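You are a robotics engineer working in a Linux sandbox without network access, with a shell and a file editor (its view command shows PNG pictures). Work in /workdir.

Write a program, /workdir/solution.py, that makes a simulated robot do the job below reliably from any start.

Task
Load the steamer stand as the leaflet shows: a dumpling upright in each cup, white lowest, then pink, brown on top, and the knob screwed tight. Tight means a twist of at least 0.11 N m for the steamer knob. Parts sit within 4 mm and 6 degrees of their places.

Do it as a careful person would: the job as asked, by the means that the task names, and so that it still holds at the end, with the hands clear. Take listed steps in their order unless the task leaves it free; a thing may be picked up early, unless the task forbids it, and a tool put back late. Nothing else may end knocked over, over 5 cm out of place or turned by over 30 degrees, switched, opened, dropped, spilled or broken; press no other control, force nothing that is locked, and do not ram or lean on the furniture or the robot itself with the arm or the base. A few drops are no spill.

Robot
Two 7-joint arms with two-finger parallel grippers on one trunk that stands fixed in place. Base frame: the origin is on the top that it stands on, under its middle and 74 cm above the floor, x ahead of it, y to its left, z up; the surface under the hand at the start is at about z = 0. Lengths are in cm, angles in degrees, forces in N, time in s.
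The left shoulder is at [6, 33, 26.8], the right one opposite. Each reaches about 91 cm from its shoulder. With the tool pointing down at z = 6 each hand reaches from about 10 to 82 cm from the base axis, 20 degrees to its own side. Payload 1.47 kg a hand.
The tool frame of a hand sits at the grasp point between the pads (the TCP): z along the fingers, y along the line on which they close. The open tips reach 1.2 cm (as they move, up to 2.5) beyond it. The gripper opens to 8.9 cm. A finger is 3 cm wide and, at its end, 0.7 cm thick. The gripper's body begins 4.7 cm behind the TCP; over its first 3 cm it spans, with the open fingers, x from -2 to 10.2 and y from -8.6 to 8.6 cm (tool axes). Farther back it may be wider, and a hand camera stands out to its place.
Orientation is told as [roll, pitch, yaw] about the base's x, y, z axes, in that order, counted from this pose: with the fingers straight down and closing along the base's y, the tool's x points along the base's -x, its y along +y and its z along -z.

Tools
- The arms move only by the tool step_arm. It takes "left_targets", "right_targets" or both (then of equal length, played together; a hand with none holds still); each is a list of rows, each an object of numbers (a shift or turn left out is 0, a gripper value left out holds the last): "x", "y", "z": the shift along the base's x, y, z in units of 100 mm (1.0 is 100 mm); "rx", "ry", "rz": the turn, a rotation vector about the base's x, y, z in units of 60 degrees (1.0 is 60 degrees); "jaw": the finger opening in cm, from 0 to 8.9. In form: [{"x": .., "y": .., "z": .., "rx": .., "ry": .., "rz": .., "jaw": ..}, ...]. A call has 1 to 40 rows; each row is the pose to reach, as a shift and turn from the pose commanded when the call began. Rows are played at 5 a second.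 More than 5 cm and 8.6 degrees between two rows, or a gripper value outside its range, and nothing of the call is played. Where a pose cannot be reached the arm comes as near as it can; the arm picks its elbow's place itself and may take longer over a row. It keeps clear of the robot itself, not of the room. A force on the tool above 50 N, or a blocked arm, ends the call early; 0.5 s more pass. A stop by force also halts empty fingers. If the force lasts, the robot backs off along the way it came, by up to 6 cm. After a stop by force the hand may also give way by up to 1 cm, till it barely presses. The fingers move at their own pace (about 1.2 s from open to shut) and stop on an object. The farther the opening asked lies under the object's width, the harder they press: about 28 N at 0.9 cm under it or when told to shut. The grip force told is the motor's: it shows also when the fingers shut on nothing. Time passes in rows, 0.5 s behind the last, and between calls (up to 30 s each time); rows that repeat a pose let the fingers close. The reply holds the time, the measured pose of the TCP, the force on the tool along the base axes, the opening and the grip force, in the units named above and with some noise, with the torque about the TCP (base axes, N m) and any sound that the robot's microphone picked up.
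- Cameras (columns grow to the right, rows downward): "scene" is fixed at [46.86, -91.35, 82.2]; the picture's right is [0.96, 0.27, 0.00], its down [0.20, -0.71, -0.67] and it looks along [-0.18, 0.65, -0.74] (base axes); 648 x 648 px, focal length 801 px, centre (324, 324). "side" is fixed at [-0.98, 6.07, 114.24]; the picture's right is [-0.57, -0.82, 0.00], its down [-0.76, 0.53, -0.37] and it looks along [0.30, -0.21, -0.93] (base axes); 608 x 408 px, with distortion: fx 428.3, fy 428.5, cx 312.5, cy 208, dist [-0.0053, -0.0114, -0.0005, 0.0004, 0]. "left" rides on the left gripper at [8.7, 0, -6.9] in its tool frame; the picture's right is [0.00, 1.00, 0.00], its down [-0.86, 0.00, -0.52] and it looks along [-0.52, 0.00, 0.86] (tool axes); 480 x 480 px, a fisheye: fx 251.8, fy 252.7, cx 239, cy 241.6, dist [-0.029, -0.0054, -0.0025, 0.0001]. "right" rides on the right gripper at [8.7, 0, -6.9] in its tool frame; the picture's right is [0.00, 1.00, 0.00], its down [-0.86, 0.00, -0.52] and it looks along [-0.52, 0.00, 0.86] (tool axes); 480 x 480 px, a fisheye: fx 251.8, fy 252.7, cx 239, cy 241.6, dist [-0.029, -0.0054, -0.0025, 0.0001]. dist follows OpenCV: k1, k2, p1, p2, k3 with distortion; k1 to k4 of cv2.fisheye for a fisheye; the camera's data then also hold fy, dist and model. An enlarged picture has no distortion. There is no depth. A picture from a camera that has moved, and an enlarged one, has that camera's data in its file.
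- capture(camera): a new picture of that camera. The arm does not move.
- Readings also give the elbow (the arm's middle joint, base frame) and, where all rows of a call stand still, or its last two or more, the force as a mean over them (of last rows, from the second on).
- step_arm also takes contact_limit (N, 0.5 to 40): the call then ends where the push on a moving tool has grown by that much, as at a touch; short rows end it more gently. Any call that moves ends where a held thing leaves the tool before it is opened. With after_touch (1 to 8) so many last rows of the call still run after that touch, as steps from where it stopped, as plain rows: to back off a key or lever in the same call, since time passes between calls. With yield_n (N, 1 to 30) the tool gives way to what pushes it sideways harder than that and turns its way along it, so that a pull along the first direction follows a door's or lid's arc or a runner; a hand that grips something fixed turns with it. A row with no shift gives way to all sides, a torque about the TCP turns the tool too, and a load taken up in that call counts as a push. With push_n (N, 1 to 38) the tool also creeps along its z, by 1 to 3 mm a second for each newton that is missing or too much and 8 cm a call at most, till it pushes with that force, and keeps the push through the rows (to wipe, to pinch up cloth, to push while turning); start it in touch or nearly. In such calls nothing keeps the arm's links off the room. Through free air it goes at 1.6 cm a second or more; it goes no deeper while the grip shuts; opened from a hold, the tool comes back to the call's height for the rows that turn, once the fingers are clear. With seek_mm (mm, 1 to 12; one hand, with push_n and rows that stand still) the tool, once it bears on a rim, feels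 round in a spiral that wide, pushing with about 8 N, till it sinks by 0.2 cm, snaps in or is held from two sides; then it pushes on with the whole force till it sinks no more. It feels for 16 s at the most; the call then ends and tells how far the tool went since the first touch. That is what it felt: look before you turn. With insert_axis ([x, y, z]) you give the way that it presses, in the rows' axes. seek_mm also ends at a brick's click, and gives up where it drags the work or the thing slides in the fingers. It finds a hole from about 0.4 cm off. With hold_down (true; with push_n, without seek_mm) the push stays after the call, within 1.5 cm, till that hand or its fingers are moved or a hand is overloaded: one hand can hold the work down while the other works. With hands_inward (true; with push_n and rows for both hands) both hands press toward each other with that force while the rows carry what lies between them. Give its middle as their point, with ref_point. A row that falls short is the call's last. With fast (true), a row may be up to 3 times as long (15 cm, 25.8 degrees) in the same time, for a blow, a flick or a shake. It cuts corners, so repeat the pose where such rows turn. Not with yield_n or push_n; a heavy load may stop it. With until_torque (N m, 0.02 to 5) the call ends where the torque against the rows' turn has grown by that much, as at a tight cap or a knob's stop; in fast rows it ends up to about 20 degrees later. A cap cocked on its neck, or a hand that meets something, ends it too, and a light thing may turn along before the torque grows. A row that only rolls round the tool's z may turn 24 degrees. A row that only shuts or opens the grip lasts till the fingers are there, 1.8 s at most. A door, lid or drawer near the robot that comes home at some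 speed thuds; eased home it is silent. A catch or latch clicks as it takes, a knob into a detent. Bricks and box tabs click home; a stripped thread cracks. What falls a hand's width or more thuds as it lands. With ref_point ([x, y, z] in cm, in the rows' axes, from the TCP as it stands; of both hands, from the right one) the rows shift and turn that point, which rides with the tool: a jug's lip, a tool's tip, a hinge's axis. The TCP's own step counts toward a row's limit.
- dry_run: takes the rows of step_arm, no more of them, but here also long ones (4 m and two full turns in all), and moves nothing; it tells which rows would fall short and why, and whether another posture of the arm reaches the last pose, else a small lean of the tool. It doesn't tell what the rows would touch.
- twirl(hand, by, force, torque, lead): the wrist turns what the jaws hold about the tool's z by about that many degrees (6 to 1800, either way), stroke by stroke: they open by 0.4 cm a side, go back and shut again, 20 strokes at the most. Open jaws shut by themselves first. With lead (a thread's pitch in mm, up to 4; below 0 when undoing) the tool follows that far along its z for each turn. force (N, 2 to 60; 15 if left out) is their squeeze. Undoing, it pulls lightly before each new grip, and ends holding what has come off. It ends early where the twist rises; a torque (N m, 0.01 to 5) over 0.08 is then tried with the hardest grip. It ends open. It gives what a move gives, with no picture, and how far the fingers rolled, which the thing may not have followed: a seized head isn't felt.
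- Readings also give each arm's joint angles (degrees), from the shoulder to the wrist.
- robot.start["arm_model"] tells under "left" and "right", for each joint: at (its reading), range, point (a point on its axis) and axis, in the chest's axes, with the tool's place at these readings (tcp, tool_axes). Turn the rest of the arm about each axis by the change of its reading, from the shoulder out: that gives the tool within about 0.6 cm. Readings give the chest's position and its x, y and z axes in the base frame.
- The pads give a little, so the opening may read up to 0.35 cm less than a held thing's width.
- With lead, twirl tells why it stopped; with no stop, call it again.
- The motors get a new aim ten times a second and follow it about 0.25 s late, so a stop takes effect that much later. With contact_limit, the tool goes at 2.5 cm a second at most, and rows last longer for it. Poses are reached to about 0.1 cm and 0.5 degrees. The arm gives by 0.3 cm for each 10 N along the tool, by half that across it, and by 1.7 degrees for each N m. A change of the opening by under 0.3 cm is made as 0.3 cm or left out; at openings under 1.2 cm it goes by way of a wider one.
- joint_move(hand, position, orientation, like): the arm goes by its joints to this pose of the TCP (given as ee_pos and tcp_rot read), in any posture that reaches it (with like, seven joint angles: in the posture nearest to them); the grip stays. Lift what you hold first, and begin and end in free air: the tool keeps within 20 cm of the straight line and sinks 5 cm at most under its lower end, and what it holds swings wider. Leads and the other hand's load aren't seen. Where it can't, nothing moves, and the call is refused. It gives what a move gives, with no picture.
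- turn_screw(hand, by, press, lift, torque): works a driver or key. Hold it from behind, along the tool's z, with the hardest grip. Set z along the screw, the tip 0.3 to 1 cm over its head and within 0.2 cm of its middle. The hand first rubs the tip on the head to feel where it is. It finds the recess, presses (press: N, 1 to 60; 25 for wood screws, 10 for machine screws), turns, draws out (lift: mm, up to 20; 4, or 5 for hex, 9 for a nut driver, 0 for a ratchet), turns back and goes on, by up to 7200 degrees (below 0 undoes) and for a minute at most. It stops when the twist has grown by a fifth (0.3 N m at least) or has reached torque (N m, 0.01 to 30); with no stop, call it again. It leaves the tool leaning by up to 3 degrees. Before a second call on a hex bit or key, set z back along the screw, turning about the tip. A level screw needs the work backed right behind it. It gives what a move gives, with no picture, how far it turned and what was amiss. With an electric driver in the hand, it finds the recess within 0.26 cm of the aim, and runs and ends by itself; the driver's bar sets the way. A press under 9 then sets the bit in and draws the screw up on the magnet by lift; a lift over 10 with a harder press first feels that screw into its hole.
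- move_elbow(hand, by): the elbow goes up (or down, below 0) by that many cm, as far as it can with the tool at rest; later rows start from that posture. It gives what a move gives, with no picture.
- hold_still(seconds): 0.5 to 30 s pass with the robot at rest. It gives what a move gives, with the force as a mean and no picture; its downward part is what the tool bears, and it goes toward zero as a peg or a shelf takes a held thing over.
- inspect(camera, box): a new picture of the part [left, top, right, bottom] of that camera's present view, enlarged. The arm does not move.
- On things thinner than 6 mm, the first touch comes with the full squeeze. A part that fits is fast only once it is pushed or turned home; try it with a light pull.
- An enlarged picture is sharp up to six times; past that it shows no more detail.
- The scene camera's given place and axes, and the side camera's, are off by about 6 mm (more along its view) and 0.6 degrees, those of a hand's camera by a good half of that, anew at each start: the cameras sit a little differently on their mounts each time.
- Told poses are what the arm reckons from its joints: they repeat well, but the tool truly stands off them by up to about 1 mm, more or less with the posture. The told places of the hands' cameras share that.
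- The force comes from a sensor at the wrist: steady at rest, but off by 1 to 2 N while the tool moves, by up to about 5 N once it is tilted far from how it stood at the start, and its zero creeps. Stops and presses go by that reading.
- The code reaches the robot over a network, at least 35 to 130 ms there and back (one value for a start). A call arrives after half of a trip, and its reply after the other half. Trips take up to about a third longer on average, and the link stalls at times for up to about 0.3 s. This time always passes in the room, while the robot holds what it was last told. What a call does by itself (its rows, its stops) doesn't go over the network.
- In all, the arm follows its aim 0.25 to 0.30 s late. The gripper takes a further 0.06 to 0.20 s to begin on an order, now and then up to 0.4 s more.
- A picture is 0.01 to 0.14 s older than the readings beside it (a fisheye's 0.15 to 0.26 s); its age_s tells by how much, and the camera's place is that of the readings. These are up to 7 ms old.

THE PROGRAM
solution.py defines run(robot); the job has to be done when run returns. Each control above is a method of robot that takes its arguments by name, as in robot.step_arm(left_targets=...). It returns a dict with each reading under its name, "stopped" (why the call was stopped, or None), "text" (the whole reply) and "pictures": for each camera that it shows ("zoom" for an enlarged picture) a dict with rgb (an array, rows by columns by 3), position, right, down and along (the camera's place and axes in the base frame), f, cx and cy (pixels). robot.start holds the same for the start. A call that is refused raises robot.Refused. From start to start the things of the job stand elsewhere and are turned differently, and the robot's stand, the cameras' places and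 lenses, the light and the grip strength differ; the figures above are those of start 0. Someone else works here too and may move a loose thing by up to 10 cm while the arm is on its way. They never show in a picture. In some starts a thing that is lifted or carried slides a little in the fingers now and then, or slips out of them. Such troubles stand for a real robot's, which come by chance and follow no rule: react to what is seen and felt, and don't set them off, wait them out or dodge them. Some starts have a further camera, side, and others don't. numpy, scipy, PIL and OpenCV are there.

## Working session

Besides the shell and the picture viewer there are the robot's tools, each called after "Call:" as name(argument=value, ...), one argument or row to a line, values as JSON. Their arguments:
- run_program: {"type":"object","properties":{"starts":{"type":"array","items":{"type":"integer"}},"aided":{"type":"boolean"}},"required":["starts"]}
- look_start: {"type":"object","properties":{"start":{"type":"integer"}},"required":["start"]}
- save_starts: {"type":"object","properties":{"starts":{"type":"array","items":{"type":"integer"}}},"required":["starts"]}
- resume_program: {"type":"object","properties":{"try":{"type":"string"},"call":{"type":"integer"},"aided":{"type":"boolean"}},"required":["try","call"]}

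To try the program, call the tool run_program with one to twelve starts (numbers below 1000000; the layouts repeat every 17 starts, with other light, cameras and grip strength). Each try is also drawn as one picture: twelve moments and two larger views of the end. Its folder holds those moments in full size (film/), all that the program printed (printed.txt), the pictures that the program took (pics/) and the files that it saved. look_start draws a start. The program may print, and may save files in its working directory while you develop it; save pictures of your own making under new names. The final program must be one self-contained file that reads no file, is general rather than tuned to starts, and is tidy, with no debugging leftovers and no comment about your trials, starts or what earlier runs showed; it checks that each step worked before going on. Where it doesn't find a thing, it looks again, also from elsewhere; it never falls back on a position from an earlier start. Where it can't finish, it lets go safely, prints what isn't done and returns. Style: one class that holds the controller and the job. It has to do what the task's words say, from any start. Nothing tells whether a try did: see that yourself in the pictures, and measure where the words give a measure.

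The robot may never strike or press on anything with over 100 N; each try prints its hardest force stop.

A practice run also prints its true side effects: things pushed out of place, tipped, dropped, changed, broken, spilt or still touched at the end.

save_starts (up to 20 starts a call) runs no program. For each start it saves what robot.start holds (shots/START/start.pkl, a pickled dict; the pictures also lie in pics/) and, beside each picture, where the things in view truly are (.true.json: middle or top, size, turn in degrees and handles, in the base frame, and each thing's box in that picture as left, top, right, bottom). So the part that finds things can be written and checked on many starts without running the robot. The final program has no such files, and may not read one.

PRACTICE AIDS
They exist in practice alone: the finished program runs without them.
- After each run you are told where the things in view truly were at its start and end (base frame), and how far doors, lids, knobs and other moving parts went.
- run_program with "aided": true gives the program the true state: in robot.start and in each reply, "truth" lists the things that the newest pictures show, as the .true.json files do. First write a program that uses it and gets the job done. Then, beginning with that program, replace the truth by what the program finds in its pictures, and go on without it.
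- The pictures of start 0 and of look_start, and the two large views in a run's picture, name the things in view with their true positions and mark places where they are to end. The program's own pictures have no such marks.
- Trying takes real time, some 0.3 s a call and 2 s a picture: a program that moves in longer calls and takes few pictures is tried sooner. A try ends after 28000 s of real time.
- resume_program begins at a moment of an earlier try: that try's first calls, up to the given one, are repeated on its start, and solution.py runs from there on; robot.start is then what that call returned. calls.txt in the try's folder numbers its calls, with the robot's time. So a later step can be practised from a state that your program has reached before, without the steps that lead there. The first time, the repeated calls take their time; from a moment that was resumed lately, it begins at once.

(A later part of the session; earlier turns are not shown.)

```bash
cd /workdir; cat src/40_kin.py src/50_plan.py
```

```text
    # ------------------------------------------------------------------ kinematics

    def read_arm_model(self, hand):
        """Joint places and axes with all joints at zero, and the links' balls."""
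        model = self.robot.start["arm_model"][hand]
        chest = np.array(self.robot.start["chest position"])
        points = np.array(model["point"] + [model["tcp"]]) + chest
        axes, tool = unit(model["axis"]), np.array(model["tool_axes"]).T
        for j in range(6, -1, -1):
            back = Rotation.from_rotvec(-axes[j] * model["at"][j], degrees=True).as_matrix()
            points[j + 1:] = (points[j + 1:] - points[j]) @ back.T + points[j]
            axes[j + 1:] = axes[j + 1:] @ back.T
            tool = back @ tool
        about = np.abs(axes).argmax(1)
        origins = np.vstack([points[0], points[:7]])
        rows = [(link, balls(*row) + [*(points[0] - origins[link]), 0]) for link, *row in LINKS]
        limits = np.array(model["range"], float)
        limits[5, 0] = 0
        return dict(points=points, about=about, sign=np.sign(axes[range(7), about]), tool=np.round(tool),
                    limits=limits, balls=np.vstack([b for _, b in rows]),
                    link=np.concatenate([[link] * len(b) for link, b in rows]))

    def frames(self, hand, q):
        """Axes and origins of the base, the seven links and the tool for postures q."""
        arm, q = self.arm[hand], np.atleast_2d(q)
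        axes, origin = np.empty((len(q), 9, 3, 3)), np.empty((len(q), 9, 3))
        axes[:, 0], origin[:, :2] = np.eye(3), arm["points"][0]
        for j in range(7):
            axes[:, j + 1] = axes[:, j] @ turn(arm["about"][j], arm["sign"][j] * q[:, j])
            origin[:, j + 2] = origin[:, j + 1] + axes[:, j + 1] @ (arm["points"][j + 1] - arm["points"][j])
        axes[:, 8] = axes[:, 7] @ arm["tool"]
        return axes, origin

    def tool_at(self, hand, q):
        axes, origin = self.frames(hand, q)
        return origin[:, 8], axes[:, 8]

    def jacobian(self, hand, axes, origin):
        arm = self.arm[hand]
        spin = np.stack([axes[:, j, :, arm["about"][j]] * arm["sign"][j] for j in range(7)], 1)
        shift = np.cross(spin, origin[:, 8:] - origin[:, 1:8]) / 30
        return np.concatenate([shift, spin], 2).transpose(0, 2, 1)

    def postures(self, hand, places, rots, step=8.0):
        """Closed-form postures for tool poses, sampled over the last joint: (pose index, joints)."""
        arm = self.arm[hand]
        pts, last = arm["points"], np.arange(-168, 168.1, step)
        upper, fore = pts[3] - pts[0], pts[4] - pts[3]
        places, rots = np.reshape(places, (-1, 3)), np.reshape(rots, (-1, 3, 3))
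        index, q7 = np.repeat(np.arange(len(places)), len(last)), np.tile(last, len(places))
        r6 = rots[index] @ arm["tool"].T @ turn(2, -q7)
        wrist = places[index] - pts[0] - r6 @ (pts[7] - pts[4])
        bend = ((wrist ** 2).sum(1) - upper @ upper - fore @ fore) / (2 * np.sqrt((upper @ upper) * (fore @ fore)))
        q4 = np.degrees(np.arccos(np.clip(bend, -1, 1)) + np.arctan2(upper[0], upper[2]) - np.arctan2(fore[0], fore[2]))
        elbow = turn(1, q4)
        w, w3, f3 = unit(wrist), unit(upper + elbow @ fore), elbow[:, :, 2]
        along, n3 = (w3 * f3).sum(1), unit(np.cross(w3, f3))
        # The forearm lies on a cone about the line to the wrist, square to the sixth axis.
        lean = (r6[:, :, 1] * w).sum(1)
        u = unit(r6[:, :, 1] - w * lean[:, None])
        cos = -along * lean / np.sqrt(np.maximum((1 - along ** 2) * (1 - lean ** 2), 1e-12))
        sin = np.sqrt(np.maximum(1 - cos ** 2, 0))
        valid, found = (abs(bend) < 1) & (abs(cos) < 1), []
        for side in (-1, 1):
            n = np.cross(w, u * cos[:, None] + side * np.cross(w, u) * sin[:, None])
            r3 = np.stack([w, n, np.cross(w, n)], 2) @ np.stack([w3, n3, np.cross(w3, n3)], 1)
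            rest = (r3 @ elbow).transpose(0, 2, 1) @ r6
            q1, q3, q5, q6 = np.degrees(np.arctan2(
                [r3[:, 1, 2], r3[:, 2, 1], -rest[:, 0, 1], -rest[:, 2, 0]],
                [r3[:, 0, 2], -r3[:, 2, 0], rest[:, 1, 1], rest[:, 2, 2]]))
            q2 = np.degrees(np.arccos(np.clip(r3[:, 2, 2], -1, 1)))
            found += [np.c_[q1, q2, q3, q4, q5, q6, q7], np.c_[wrap(q1 + 180), -q2, wrap(q3 + 180), q4, q5, q6, q7]]
        q = np.vstack(found) * arm["sign"]
        keep = np.tile(valid, 4) & (self.joint_room(hand, q) > 0)
        return np.tile(index, 4)[keep], q[keep]

    def joint_room(self, hand, q):
        """Degrees left before a joint comes near its stop."""
        limits = self.arm[hand]["limits"]
        return np.minimum(q - limits[:, 0], limits[:, 1] - q).min(-1) - 5

    def follow(self, hand, q, shift, steps):
        """Postures that the arm passes through when the tool is shifted along a line."""
        q = np.array(np.atleast_2d(q), float)
        start, rot = self.tool_at(hand, q)
        trail, off = [q], np.zeros(len(q))
        for k in range(1, steps + 1):
            for _ in range(3):
                axes, origin = self.frames(hand, q)
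                miss = np.c_[(start + np.asarray(shift) * k / steps - origin[:, 8]) / 30,
                             np.cross(axes[:, 8], rot, axis=1).sum(2) / 2]
                jac = self.jacobian(hand, axes, origin)
                gain = np.linalg.solve(jac @ jac.transpose(0, 2, 1) + 1e-4 * np.eye(6), miss[..., None])
                q = q + np.degrees(jac.transpose(0, 2, 1) @ gain)[..., 0]
            off = np.maximum(off, np.linalg.norm(miss, axis=1) * 30)
            trail.append(q)
        return np.stack(trail, 1), off < 0.1

    def awkwardness(self, hand, q):
        """Cost of postures: a low elbow, joints near their stops, nearness to a singularity."""
        axes, origin = self.frames(hand, q)
        jac = self.jacobian(hand, axes, origin)
        agility = np.sqrt(np.maximum(np.linalg.eigvalsh(jac @ jac.transpose(0, 2, 1))[:, 0], 0))
        return (np.maximum(45 - origin[:, 4, 2], 0) / 12 + np.maximum(15 - self.joint_room(hand, q), 0) / 15
                + np.maximum(0.22 - agility, 0) * 15 + (abs(q[:, 2]) + abs(q[:, 4])) / 200)


    # ------------------------------------------------------------------ keeping clear

    def posts(self, skip):
        """What stands on the table, as upright cylinders (x, y, radius, top)."""
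        rows = [(0.0, 0.0, 5.5, 8.0)]
        for thing in self.things:
            if any(thing is other for other in (*skip, self.held)):
                continue
            x, y, z = thing["place"]
            if thing["kind"] == "plate":
                rows += [(x, y, PLATE_RADIUS, z + DECK + PLATE_RADIUS * np.hypot(*thing["rot"][:2, 2])),
                         (*(thing["place"] + HUB_TOP * thing["rot"][:, 2])[:2], HUB_RADIUS, z + HUB_TOP)]
            elif thing["kind"] == "stand":
                rows += [(x, y, FOOT_RADIUS, 0.6), (x, y, ROD_RADIUS, ROD_TOP)]
            elif toppled(thing):
                rows.append((*middle(thing)[:2], 2.0, middle(thing)[2] + 1.9))
            else:
                height, radius = PROFILES[thing["kind"]].max(0)
                rows.append((x, y, radius, z + height))
        return np.array(rows)

    def gap_to_room(self, p):
        """Distance of points from the furniture, the leaflet and the robot's mast."""
        gap = np.full(p.shape[:-1], 99.0)
        for low, high in self.blocks:
            out = np.maximum(np.asarray(low) - p, p - np.asarray(high))
            gap = np.minimum(gap, np.linalg.norm(np.maximum(out, 0), axis=-1) + np.minimum(out.max(-1), 0))
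        if self.leaflet is None:
            return gap
        # Where a plate has come to lie over the border, nobody else's things are.
        for plate in self.loose("plate") if self.border is not None else []:
            if plate is not self.held and plate["place"][1] + PLATE_RADIUS > self.border:
                gap = np.maximum(gap, PLATE_RADIUS - np.linalg.norm((p - plate["place"])[..., :2], axis=-1))
        corner, axes = self.leaflet
        x, y, z = np.moveaxis((p - corner) @ axes, -1, 0)
        face = np.maximum((z * LEAFLET_RISE[0] - x * LEAFLET_RISE[2]) / np.linalg.norm(LEAFLET_RISE),
                          z - LEAFLET_RISE[2])
        return np.minimum(gap, outside(np.maximum(-y, y - LEAFLET_WIDTH), face) - 0.5)

    def from_pedestal(self, p):
        """Points as counted from the foot of the nearer arm."""
        left, right = (self.arm[hand]["points"][0] * [1, 1, 0] for hand in ("left", "right"))
        return p - np.where(p[..., 1:2] > 0, left, right)

    def gap_to_pedestal(self, p):
        """Distance of points from the base of the nearer arm."""
        x, y, z = np.moveaxis(self.from_pedestal(p)[..., None, :], -1, 0)
        ahead, radius, bottom, top = PEDESTAL.T
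        return outside(np.hypot(x - ahead, y) - radius, np.maximum(bottom - z, z - top)).min(-1)

    def gap_to_all(self, p, skip=()):
        return np.minimum(np.minimum(self.gap_to_things(p, skip), self.gap_to_room(p)), self.gap_to_pedestal(p))

    def elbow_room(self, spots, skip=()):
        """How far spots on the table lie from everything, as seen from above."""
        return np.minimum(self.gap_to_all(spots + 0.5 * UP, skip), self.gap_to_pedestal(spots + 5 * UP))

    def gap_to_things(self, p, skip=()):
        """Distance of points from the loose things and the tray's rim."""
        gap = np.full(p.shape[:-1], 99.0)
        low = p[..., 2] < ROD_TOP + 9
        x, y, z = p[low].T
        posts = self.posts(skip)
        side = np.hypot(x[:, None] - posts[:, 0], y[:, None] - posts[:, 1]) - posts[:, 2]
        above = z[:, None] - posts[:, 3]
        if self.tray is not None:
            side = np.c_[side, abs(self.outside_tray(p[low]) + TRAY_RIM[0] / 2) - TRAY_RIM[0] / 2]
            above = np.c_[above, z - TRAY_RIM[1]]
        gap[low] = outside(side, above).min(1)
        return gap

    def in_cup(self, thing):
        """Whether a small thing reaches down into a plate."""
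        return bool(thing["kind"] in PROFILES
                    and self.gap_to_things(spot_under(thing)[None] + 0.3 * UP, [thing])[0] < -0.5)

    def outside_tray(self, p):
        centre, axes = self.tray
        out = abs((p - centre) @ axes)[..., :2] - TRAY_HALF + TRAY_CORNER
        return np.linalg.norm(np.maximum(out, 0), axis=-1) + np.minimum(out.max(-1), 0) - TRAY_CORNER

    def arm_balls(self, hand, q, tool):
        """Centres (postures, balls, 3), radii and links of the arm with the tool's balls."""
        axes, origin = self.frames(hand, q)
        link = np.r_[self.arm[hand]["link"], np.full(len(tool), 8)]
        local = np.vstack([self.arm[hand]["balls"], tool])
        return np.einsum("nbij,bj->nbi", axes[:, link], local[:, :3]) + origin[:, link], local[:, 3], link

    def arm_gap(self, hand, q, tool):
        """Spare room of the arm's links from the room, and of links and tool from the robot itself."""
        p, r, link = self.arm_balls(hand, q, tool)

        def between(a, ra, b, rb):
            square = (a ** 2).sum(2)[:, :, None] + (b ** 2).sum(2)[:, None] - 2 * a @ b.transpose(0, 2, 1)
            return (np.sqrt(np.maximum(square, 0)) - ra[:, None] - rb).min((1, 2))

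        limbs = (link >= 2) & (link < 8)
        near = np.minimum(np.minimum(self.gap_to_room(p[:, limbs]), self.gap_to_things(p[:, limbs])),
                          p[:, limbs, 2] - 4)
        gaps = [(near - r[limbs]).min(1) - 1.5]
        for a, b in (((0, 1, 2), (5, 6, 7)), ((0,), (3, 4)), ((1, 2, 3, 4), (8,))):
            a, b = np.isin(link, a), np.isin(link, b)
            gaps.append(between(p[:, a], r[a], p[:, b], r[b]) - 0.5)
        wrist, camera = link == 5, (link == 8) & (np.r_[np.zeros(len(r) - len(tool)), tool[:, 0]] > 7)
        gaps.append(between(p[:, wrist], r[wrist], p[:, camera], r[camera]) - 0.5)
        other = "left" if hand == "right" else "right"
        po, ro, theirs = self.arm_balls(other, self.joints(other), hand_balls(8.9))
        big, mine = ro > 1.1, (link >= 2) & (r > 0.85)
        gaps.append(between(p[:, mine], r[mine], po[:, big], (ro + 3.0 * (theirs > 0))[big]))
        return np.min(gaps, 0)

    # ------------------------------------------------------------------ planning

    def stations(self, foot, offset, rots, rise, opening, kind, skip=(), slack=0.15):
        """Ways to bring the hand down from rise (a vector) until its point offset lies at foot, best first.

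        Each way holds its cost, the tool's axes (one of rots) and the postures at its two ends.
        """
        hand, places = self.hand, foot - rots @ offset
        tool = hand_balls(opening)
        p = tool[:, :3] @ rots.transpose(0, 2, 1) + places[:, None]
        aloft = (p[..., 2] - 1.3 * tool[:, 3]).min(1) > self.on_ground(foot)[2]
        p = p[:, None] + np.array([0, 0.15, 0.35, 0.65, 1])[:, None, None] * rise
        snug = (self.gap_to_all(p, skip) - tool[:, 3]).min((1, 2))
        usable = np.flatnonzero(aloft & (snug > slack))
        index, q = self.postures(hand, places[usable], rots[usable])
        if not len(q):
            return []
        index = usable[index]
        tool = np.vstack([tool, body_balls(kind, offset, rots[0].T)])
        cost = self.awkwardness(hand, q) + crowding(self.arm_gap(hand, q, tool[tool[:, 3] > 0.85]), 2.5)
        best = [k for i in usable for k in np.flatnonzero(index == i)[np.argsort(cost[index == i])[:4]] if cost[k] < 9]
        if not best:
            return []
        trail, tracks = self.follow(hand, q[best], rise, 5)
        flat = trail.reshape(-1, 7)
        cost = (self.awkwardness(hand, flat) + crowding(self.arm_gap(hand, flat, tool), 2.5)
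                + 99 * (self.joint_room(hand, flat) < 0)).reshape(len(best), -1).max(1)
        cost += 2 * crowding(snug[index[best]] - slack, 1.4) + 99 * ~tracks
        cost += abs(np.diff(trail, axis=1)).max((1, 2)) / 40
        return [dict(cost=cost[k], rot=rots[index[best[k]]], low=trail[k, 0], q=trail[k, -1], offset=offset, rise=rise)
                for k in np.argsort(cost) if cost[k] < 12]

    def travel_gap(self, hand, q, lean=180):
        """Spare room of arm, hand and load on their way over the table; the load may lean so far."""
        tool = hand_balls(self.opening(hand))
        tool = np.vstack([tool[tool[:, 3] > 0.75],
                          [[0, s * (self.opening(hand) / 2 + 0.3), 1.2, 1.7] for s in (-1, 1)]])
        place, rot = self.tool_at(hand, q)
        gap = 99.0
        if self.held is not None and hand == self.hand:
            load = body_balls(self.held["kind"], *self.held["in_hand"])
            tool = np.vstack([tool, load[:26]])
            gap = lean - tilt_of(rot @ self.held["in_hand"][1])
        p = tool[:, :3] @ rot.transpose(0, 2, 1) + place[:, None]
        near = np.minimum(self.gap_to_all(p), p[..., 2] - self.clutter)
        return np.minimum(np.minimum((near - tool[:, 3]).min(1) - 2.0, self.arm_gap(hand, q, tool) - 1.0), gap)

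    def route(self, hand, start, goal, barred, lean):
        """A chain of postures from start to goal whose joint-wise legs are clear, or None.

        A tree of legs grows from each end until the two meet. Close to an end, the way may be as
        tight as it is there.
        """
        ends = np.array([start, goal])
        slack, (spots, rots) = np.minimum(self.travel_gap(hand, ends) - 0.1, 0), self.tool_at(hand, ends)
        if self.held is not None:
            lean += tilt_of(rots @ self.held["in_hand"][1]).max()

        def advance(a, b):
            """The part of the leg from a to b that is clear, from 0 to 1."""
            if any(abs(np.array([a, b]) - legs).max() < 3 for leg in barred for legs in (leg, leg[::-1])):
                return 0.0
            q = np.linspace(a, b, int(abs(b - a).max() / 2.0) + 3)
            for k in range(0, len(q), 24):
                away = np.linalg.norm(self.tool_at(hand, q[k:k + 24])[0][:, None] - spots, axis=2)
                tight = self.travel_gap(hand, q[k:k + 24], lean) < (slack * np.clip(1.5 - away / 8, 0, 1)).min(1)
                if tight.any():
                    return max(k + tight.argmax() - 2, 0) / (len(q) - 1)
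            return 1.0

        def nearest(tree, q):
            return min(tree, key=lambda chain: np.linalg.norm((chain[-1] - q) * [2, 2, 1.5, 1.5, 1, 1, 0.5]))

        trees, limits = [[[start]], [[goal]]], self.arm[hand]["limits"]
        for attempt in range(300):
            side = attempt % 2
            chain = trees[side][-1]
            if attempt:
                if attempt <= 8:
                    aim = self.follow(hand, chain[-1], 5 * UP, 2)[0][0, -1]
                else:
                    aim = self.rng.normal(ends[side] + self.rng.random() * (ends[1 - side] - ends[side]),
                                          self.rng.uniform(15, 60))
                    chain = nearest(trees[side], aim)
                aim = np.clip(aim, limits[:, 0] + 6, limits[:, 1] - 6)
                part = advance(chain[-1], aim)
                if part == 0:
                    continue
                chain = chain + [chain[-1] + part * (aim - chain[-1])]
                trees[side].append(chain)
            other = nearest(trees[1 - side], chain[-1]) if attempt > 8 else trees[1 - side][-1]
            if advance(chain[-1], other[-1]) == 1:
                rest = (chain + other[::-1])[::1 - 2 * side]
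                short = [rest.pop(0)]
                while rest:
                    k = next((k for k in range(len(rest) - 1, 0, -1) if advance(short[-1], rest[k]) == 1), 0)
                    short, rest = short + [rest[k]], rest[k + 1:]
                return short
        return None
```

```bash
cd /workdir; cat src/90_job.py
```

```text
    # ------------------------------------------------------------------ the stack

    def top(self):
        return self.plates[-1] if self.plates else self.stand

    def stack(self):
        return [thing for thing in self.things if "tier" in thing]

    def stacked(self, kind):
        return [thing for thing in self.stack() if thing["kind"] == kind]

    def plate_seat(self, tier):
        return self.stand["place"] + (COLLAR_TOP + tier * HUB_TOP) * UP

    def seat(self, cup):
        return self.top()["place"] + self.top()["rot"] @ CUPS[cup]

    def measure_stack(self, view=None, yaws=NEAR_YAW):
        """Look at the top of the stack and bring the poses of all its parts up to date."""
        top = self.top()
        was = top["place"]
        if not self.measure(top, view, 0.8, yaws):
            raise Setback("the stand is not where it was")
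        top["place"][2] = was[2]
        self.shift_stack(was, top["place"], 0, but=top)
        for thing in self.stack():
            if "cup" in thing and thing["tier"] == top["tier"]:
                thing["place"] = self.seat(thing["cup"])

    def make_room(self):
        """Set the stand a little aside if a plate on it would meet the arm's base or a loose thing."""
        here = self.stand["place"]
        if self.elbow_room(here, self.stack() + self.loose("plate")) > PLATE_RADIUS + 0.6:
            return
        spots = here + grid((-4, 4.1), (-4, 4.1), 0.25).reshape(-1, 3)
        shifts = np.linalg.norm(spots - here, axis=1)
        merit = np.minimum(self.elbow_room(spots, self.stack()), PLATE_RADIUS + 1.4) - 0.3 * shifts - 99 * (shifts > 4)
        aside = spots[merit.argmax()] - here
        (rots, offset, _), opening = self.grips("stand")[0], JAWS["stand"][0]
        self.set_jaw(opening)
        way = self.hover(self.stations(here, offset, rots, 6 * UP + aside / 2, opening, "stand", [self.stand]))
        self.measure_stack()
        self.glide(self.stand["place"] - way["rot"] @ offset + 5 * UP, way["rot"])
        self.close_on(self.stand, way)
        start = self.pose(self.hand)[0]
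        self.shift(0.3 * UP)
        self.shift(aside, pace=0.4, contact_limit=8)
        self.shift(-0.3 * UP, rest=1)
        self.shift_stack(self.stand["place"], self.stand["place"] + self.pose(self.hand)[0] - start, 0)
        self.set_jaw(opening)
        self.shift(6 * UP, rest=2)
        self.measure_stack()

    def walled_in(self, thing):
        """Whether the stack, as it grows, will keep the hand from a small thing before that thing's turn comes."""
        tier = COLOURS.index(thing["kind"]) if thing["kind"] in COLOURS else len(COLOURS) - 1
        if tier < len(self.plates) or apart(thing["place"], self.stand["place"]) > 20:
            return False
        if toppled(thing):
            return True
        foot, present = self.plate_seat(tier), self.things
        self.things = [thing, self.stand, upright("plate", foot)] + [
            upright(COLOURS[tier], foot + cup) for cup in ring(CUP_CIRCLE, range(0, 360, 45), CUP_FLOOR)]
        ways_then = self.approaches(thing, 0.0)
        self.things = present
        return not ways_then and bool(self.approaches(thing, -0.35))

    def misplaced(self, thing):
        """Whether a small thing lies loose on a plate, or where the stack is to grow."""
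        if thing["kind"] not in PROFILES or "tier" in thing:
            return False
        spot = spot_under(thing)
        on_plate = any(apart(spot, plate["place"]) < PLATE_RADIUS and spot[2] >= plate["place"][2]
                       for plate in self.loose("plate") + self.plates[-1:])
        in_the_way = not self.plates and apart(spot, self.stand["place"]) < PLATE_RADIUS + 2.3
        return on_plate or in_the_way or self.walled_in(thing)

    def carry_off(self):
        """Set all misplaced things on the free table."""
        left = list(filter(self.misplaced, self.things))
        while left:
            taken = self.fetch(left, self.approaches, stand_up=False)
            left = [thing for thing in left if thing is not taken]
            self.put_down()

    # ------------------------------------------------------------------ plates

    def best_facing(self):
        """The yaw of the plates that lets the hand get to all four cups most easily."""
        def effort(yaw):
            costs = []
            for foot in self.plate_seat(0), self.plate_seat(2):
                for cup in ring(CUP_CIRCLE, yaw + np.arange(0, 360, 90), CUP_FLOOR):
                    ways = next(filter(None, (self.ways_into(foot + cup, offset, rots, COLOURS[0])
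                                              for rots, offset, _ in self.grips(COLOURS[0]))), [dict(cost=40)])
                    costs.append(ways[0]["cost"])
            return np.linalg.norm(costs)

        return min(range(0, 90, 15), key=effort)

    def thread_on(self, axis, home, yaw=None):
        """Lower the held thing over the rod's end until its foot is below home; where it butts, try a little aside."""
        across = unit(self.pose(self.hand)[1][:, 1] * [1, 1, 0])
        for deeper, aside in PECKS:
            self.hold_at(axis + deeper * np.cross(across, UP) + aside * across + (ROD_TOP + 0.35) * UP, yaw, rest=3)
            self.shift(-1.3 * UP, pace=0.1, contact_limit=5)
            self.check_held()
            self.note("peck", self.held, deeper, aside, self.held["place"])
            if self.held["place"][2] < home:
                return
            self.shift((ROD_TOP + 0.35 - self.held["place"][2]) * UP)
        raise Setback("the %s does not go onto the rod" % named(self.held))

    def add_plate(self):
        """Thread a plate onto the rod, its cups over those of the lowest plate, and lower it to its seat."""
        seat = COLLAR_TOP + len(self.plates) * HUB_TOP
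        rise, (rots, offset, _) = ROD_TOP + 1.0 - seat, self.grips("plate")[0]
        facing = heading(self.plates[0]["rot"][:, 0]) if self.plates else self.best_facing()
        onto = self.stations(self.stand["place"] + seat * UP, offset, turn(2, facing) @ rots, rise * UP,
                             JAWS["plate"][2], "plate")

        def plan(plate, slack):
            ways = []
            for way in self.approaches(plate, slack):
                costs = [last["cost"] for last in onto
                         if abs(wrap(heading((last["rot"] @ way["rot"].T @ plate["rot"])[:, 0]) - facing, 90)) <= 5]
                if costs:
                    ways.append(dict(way, cost=way["cost"] + min(costs)))
            return ways

        plate = self.fetch(list(filter(propped, self.loose("plate"))) or self.loose("plate"), plan)
        self.hover(self.carrying(self.stand["place"] + seat * UP, rise, facing + np.arange(0, 360, 90)))
        for _ in range(3):
            view = self.capture()
            self.check_held(view)
            self.measure_stack(view)
            if apart(plate["place"], self.stand["place"]) < 0.15:
                break
            self.hold_at(self.stand["place"] + (ROD_TOP + 0.7) * UP, facing, rest=3)
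        self.thread_on(self.stand["place"], ROD_TOP - 0.65, facing)
        for _ in range(4):
            self.shift((seat - 0.3 - self.held_pose()[0][2]) * UP, pace=0.5, contact_limit=5)
            self.note("down", plate, self.held_pose()[0])
            if self.held_pose()[0][2] < seat + 0.25:
                break
            self.check_held()
        else:
            raise Setback("the plate does not slide down the rod")
        self.let_go(self.stand["place"] + seat * UP)
        plate["tier"] = len(self.plates)
        self.plates.append(plate)
        self.shift(rise * UP, rest=2)
        self.measure_stack(yaws=ANY_YAW)
        self.true_up()

    def true_up(self):
        """Turn the top plate by its hub until its cups lie over those of the lowest plate."""
        plate = self.top()
        for _ in range(0 if self.stacked("knob") else 3):
            skew = wrap(heading(self.plates[0]["rot"][:, 0]) - heading(plate["rot"][:, 0]), 90)
            ways = self.approaches(plate) if abs(skew) > 2.5 else []
            if not ways:
                return
            self.set_jaw(JAWS["plate"][0])
            way = self.hover(ways)
            self.measure_stack()
            self.close_on(plate, way)
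            self.take_hold(plate)
            self.hold_at(plate["place"], heading(plate["rot"][:, 0]) + np.clip(skew, -25, 25),
                         twist=3, rest=1, contact_limit=8)
            self.let_go(plate["place"])
            self.shift(way["rise"], rest=2)
            self.measure_stack(yaws=ANY_YAW)

    # ------------------------------------------------------------------ dumplings

    def ways_into(self, seat, offset, rots, colour, skip=(), slack=-0.35):
        """Ways to bring a dumpling into a cup; where the fingers have no room there, they let go a little higher."""
        for drop in DROPS:
            ways = self.stations(seat + drop * UP, offset, rots, (ROD_TOP + 0.5 - seat[2]) * UP,
                                 JAWS[colour][2], colour, skip, slack)
            if ways:
                return [dict(way, drop=drop * UP, cost=way["cost"] + 12 * (drop - DROPS[0])) for way in ways]
        return []

    def add_dumpling(self, colour, cup):
        """Set a dumpling upright in a cup of the top plate."""
        def plan(dumpling, slack):
            def onward(rots, offset):
                ways = self.ways_into(self.seat(cup), offset, rots, colour, [dumpling])
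                return ways[0]["cost"] if ways else 99

            return self.approaches(dumpling, slack, onward)

        dumpling = self.fetch(self.loose(colour), plan)
        offset, rot = dumpling["in_hand"]
        way = self.hover(self.ways_into(self.seat(cup), offset, turn(2, AZIMUTHS) @ rot.T, colour, slack=-0.5))
        self.measure_stack()
        self.hold_at(self.seat(cup) + 4 * UP, rest=2)
        self.check_held()
        self.measure_stack(self.capture())
        aim = self.seat(cup) + DRAW * np.cross(self.pose(self.hand)[1][:, 1], UP)
        self.hold_at(aim + 2 * UP)
        self.hold_at(aim + way["drop"], pace=0.4, rest=1, contact_limit=4)
        self.note("lowered", dumpling, self.seat(cup), self.held_pose()[0])
        self.let_go(self.seat(cup))
        dumpling.update(tier=self.top()["tier"], cup=cup)
        self.shift(4 * UP, pace=1.0)
        self.shift(way["rise"] - 4 * UP, rest=2)
        view = self.enlarge(self.top()["place"] + 2 * UP, PLATE_RADIUS + 0.8)
        self.measure_stack(view)
        if not self.measure(dumpling, view, 0.4) or toppled(dumpling):
            del dumpling["tier"], dumpling["cup"]
            raise Setback("a %s dumpling does not stand in its cup" % colour)
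        self.note("placed", dumpling, self.seat(cup))

    def review(self, plate):
        """See from above what lies on a plate; only what stands well in a cup of its own tier counts as loaded."""
        self.go_and_look(plate["place"], ROD_TOP + 19, -20, -3)
        self.settle()
        view, tier = self.enlarge(plate["place"] + 2 * UP, PLATE_RADIUS + 1), plate.get("tier")
        if tier is not None:
            self.measure_stack(view, ANY_YAW)
        elif not self.measure(plate, view, 1.5):
            self.things = [thing for thing in self.things if thing is not plate]
            return
        self.things = [thing for thing in self.things if thing["kind"] not in PROFILES
                       or apart(thing["place"], plate["place"]) > PLATE_RADIUS or thing.get("tier", tier) != tier]
        steel = tone_at(view, plate["place"] + BRIDGES @ plate["rot"].T)
        for cup, seat in enumerate(plate["place"] + CUPS @ plate["rot"].T):
            thing = self.recognise(seat, view, steel, 0.68)
            if thing:
                self.things.append(thing)
                stands_well = tilt_of(thing["rot"]) < 5 and apart(thing["place"], seat) < 0.32
                if stands_well and tier is not None and thing["kind"] == COLOURS[tier]:
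                    thing.update(tier=tier, cup=cup)
                self.note("reviewed", thing, seat)

    def recognise(self, spot, view, steel, least):
        """The missing small thing, if any, that rests about at a spot over a plate of this colour."""
        thing = upright(likeness(tone_at(view, spot + PATCH) - steel, TINTS)[0], spot)
        self.note("tint", thing["kind"], tone_at(view, spot + PATCH) - steel)
        # White is nearly the colour of the steel, so it takes the clearer outline.
        least = least if thing["kind"] == "white" else 0.45
        if (self.missing(thing["kind"]) and self.measure(thing, view, 0.9, least=least)
                and all(np.linalg.norm(middle(thing) - middle(other)) > 2.2 for other in self.things)):
            return thing
        return None

    def find_strays(self, plate):
        """Look from several sides for missing things that lie on a plate outside its cups, at any height."""
        views = self.look_round(plate, [(ROD_TOP + 19, -20, -3, 0, 180)]
                                + [(ROD_TOP + 17, 0, 9, side, 45) for side in (-110, 0, 110)])
        levels = plate["place"][2] + np.arange(DECK + 0.4, HUB_TOP + 1.5, 0.4)
        scores = np.dstack([roundness(self.overhead(views, z)[0]) for z in levels])
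        steel = tone_at(views[0], plate["place"] + BRIDGES @ plate["rot"].T)
        self.note("strays", plate, views)
        for cell in peaks(scores.max(2), 2, 0.3):
            spot = MAP[cell] + (levels[scores[cell].argmax()] - MIDDLE) * UP
            thing = 1 < apart(spot, plate["place"]) < PLATE_RADIUS and self.recognise(spot, views[0], steel, 0.45)
            if thing:
                thing["place"], thing["rot"], support = self.fit(thing, views, np.diag([0.5] * 3 + [10] * 3), 0.5)
                self.note("measure", thing, views[0], support)
                if support > 0.58:
                    self.things.append(thing)
                    # Its neighbours are in the fingers' way: they come off the plate too.
                    for other in self.stacked(COLOURS[plate["tier"]]) if "tier" in plate else []:
                        if apart(other["place"], middle(thing)) < 4.5:
                            del other["tier"], other["cup"]

    def fill(self, colour):
        """Bring the top plate to where it has a dumpling standing well in each cup."""
        for _ in range(3):
            self.carry_off()
            for cup in sorted({0, 1, 2, 3} - {thing["cup"] for thing in self.stacked(colour)}):
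                self.add_dumpling(colour, cup)
            self.true_up()
            self.review(self.top())
            if len(self.stacked(colour)) == 4:
                return
        raise Setback("the %s dumplings do not stay in their cups" % colour)

    # ------------------------------------------------------------------ the knob

    def add_knob(self):
        """Set the knob on the end of the rod."""
        knob, rise = self.fetch(self.loose("knob"), self.approaches), 4.0
        self.hover(self.carrying(self.stand["place"] + KNOB_SEAT * UP, rise))
        self.check_held()
        self.measure_stack(self.capture())
        self.hold_at(self.stand["place"] + (KNOB_SEAT + rise - 0.2) * UP, rest=3)
        self.check_held()
        self.thread_on(self.measure_rod(), ROD_TOP - 0.38)
        self.let_go(knob["place"])
        knob["tier"] = len(self.plates)
        self.shift(rise * UP, rest=2)

    def stroking(self, knob):
        """Ways to come straight down on the knob that leave room for a stroke."""
        hand, opening, ways = self.hand, JAWS["knob"][0], []
        tool, (rots, offset, _) = hand_balls(opening), self.grips("knob")[0]
        for way in self.stations(knob["place"], offset, rots, 4 * UP, opening, "knob", [knob]):
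            q = way["low"] + np.outer(np.linspace(0, STROKE, 7), np.eye(7)[6])
            p = self.arm_balls(hand, q, tool)[0][:, -len(tool):]
            gap = np.minimum(self.arm_gap(hand, q, tool), (self.gap_to_room(p) - tool[:, 3]).min(1) - 1)
            cost = way["cost"] + (crowding(gap, 2.5) + self.awkwardness(hand, q)
                                  + 99 * (self.joint_room(hand, q) < 0)).max()
            if cost < 20:
                ways.append(dict(way, cost=cost))
        return ways

    def measure_knob(self, knob):
        """Bring the pose of the knob on the rod up to date; it is about as high as it was."""
        view = self.enlarge(knob["place"] + UP, 2.6)
        foot, _, support = self.fit(knob, [view], np.diag([0.1, 0.1, 0.5, 0, 0, 0])[:3], 0.5)
        self.note("measure", dict(knob, place=foot), view, support)
        if support < 0.45:
            del knob["tier"]
            raise Setback("the knob is not on the rod")
        knob["place"] = foot

    def screw_down(self, knob):
        """Run the knob down the thread stroke by stroke, then tighten it."""
        self.set_jaw(JAWS["knob"][0])
        way = self.hover(self.stroking(knob))
        self.measure_stack()
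        snug = False
        for stroke in range(48):
            if stroke % 4 == 0 or snug:
                if stroke:
                    self.measure_stack(self.capture())
                knob["place"] = np.r_[self.stand["place"][:2], knob["place"][2]]
                self.measure_knob(knob)
            self.close_on(knob, way)
            if snug and knob["place"][2] < KNOB_SEAT + 0.22 and self.tighten():
                break
            snug = self.step(self.rows(-0.03 * UP, -STROKE * UP, twist=9, rest=1), until_torque=0.1)
            self.note("stroke", knob, stroke)
            drag = self.force()
            self.set_jaw(JAWS["knob"][2])
            # A hand that turns off the rod's axis drags the stand: it gives way for the next stroke.
            way["offset"] = way["offset"] - GIVE * ((drag - self.force()) * [1, 1, 0]) @ way["rot"]
            self.glide(knob["place"] - way["rot"] @ way["offset"], way["rot"], twist=20, rest=1)
        else:
            raise Setback("the knob does not come tight")
        self.set_jaw(JAWS["knob"][0])
        self.step(self.rows(6.5 * UP, rest=2))

    def tighten(self):
        """Turn the gripped knob in small steps while pushing the stand down; True once the twist is reached."""
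        slack, twists = self.state[self.hand + "_ft_torque"][2], []
        self.step([{}] * 8, push_n=PUSH, hold_down=True)
        while len(twists) < 20:
            self.step(self.rows(0 * UP, -3 * UP, rest=2))
            twists.append(self.state[self.hand + "_ft_torque"][2] - slack)
            if len(twists) > 1 and min(twists[-2:]) > TWIST:
                self.note("tight", np.array(twists))
                self.twist = twists[-1]
                return True
        self.note("not tight", np.array(twists))
        return False

    # ------------------------------------------------------------------ the job

    def get_bearings(self):
        """Map the table; the first time, also map the room and calibrate the camera."""
        self.travel("left", PARKED)
        views, first = self.survey(), self.border is None
        if first:
            self.map_room(views)
            self.map_things(views)
            self.clutter = 9.0
            self.calibrate()
            self.map_room(views)
        self.map_things(views)
        if first:
            self.fence_off()
        for plate in self.loose("plate") + self.plates[-1:]:
            if not first or any(map(self.missing, COUNTS)):
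                self.review(plate)
        for plate in self.plates[-1:] + self.loose("plate"):
            if any(map(self.missing, PROFILES)):
                self.find_strays(plate)

    def uncover(self):
        """A plate that lies on other things may hide what is missing: set it on the free table and look again."""
        if any(map(propped, self.things)) and any(map(self.missing, COUNTS)) and self.free_spots(PLATE_RADIUS):
            self.fetch(list(filter(propped, self.things)), self.approaches)
            self.put_down()
            self.get_bearings()

    def load(self):
        """Do what is left of the job, in its order."""
        self.uncover()
        for tier, colour in enumerate(COLOURS):
            if len(self.plates) == tier:
                self.carry_off()
                self.make_room()
                self.carry_off()
                self.add_plate()
                if any(map(self.missing, COUNTS)):
                    self.get_bearings()
            if len(self.plates) == tier + 1:
                self.fill(colour)
        if self.loose("knob"):
            self.carry_off()
            self.add_knob()
        elif not self.stacked("knob"):
            # It may have left the fingers on the rod's end; screwing it down begins with a look at that.
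            self.things.append(dict(upright("knob", self.stand["place"] + (ROD_TOP - 0.55) * UP), tier=3))
        if not self.twist:
            self.screw_down(self.stacked("knob")[0])
        self.fill(COLOURS[-1])

    def back_off(self):
        """Get the hand clear and empty."""
        self.settle()
        if self.held is not None and ("tier" in self.held or not self.gripping(self.held["kind"])):
            self.things = [thing for thing in self.things if thing is not self.held or "tier" in thing]
            self.held = None
        if self.held is None:
            self.set_jaw(min(self.opening(self.hand) + 0.9, 8.9))
        place = self.pose(self.hand)[0]
        height = ROD_TOP + 6 if self.stand and apart(place, self.stand["place"]) < 11 else 11
        if place[2] < height:
            self.step(self.rows((height - place[2]) * UP, pace=1.0))
        if self.held is not None:
            self.put_down()

    def undone(self):
        """The steps that are not done, in words."""
        steps = [step for tier, colour in enumerate(COLOURS)
                 for step, done in (("plate %d" % (tier + 1), tier < len(self.plates)),
                                    ("the %s dumplings" % colour, len(self.stacked(colour)) == 4)) if not done]
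        return steps + ["the knob"] * (not self.twist)

    def work(self):
        """Try the job until it is done, or until several tries in a row have brought it no further."""
        troubles = Setback, self.robot.Refused, ValueError
        while self.stalled < 7:
            try:
                if self.stalled:
                    self.back_off()
                self.get_bearings()
                self.load()
                break
            except troubles as trouble:
                print("Setback: %s." % trouble)
            self.stalled = 1 if len(self.stack()) > self.reached else self.stalled + 1
            self.reached = max(self.reached, len(self.stack()))
        else:
            try:
                self.back_off()
            except troubles:
                if self.held is not None:
                    self.step(self.rows(-self.pose(self.hand)[0][2] * UP, pace=0.5), contact_limit=3)
                    self.set_jaw(JAWS[self.held["kind"]][0])
                    self.step(self.rows(10 * UP))
        if self.undone():
            print("Not done: %s." % ", ".join(self.undone()))
        else:
            print("The steamer stand is loaded, and its knob is tightened to %.2f N m." % self.twist)
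```

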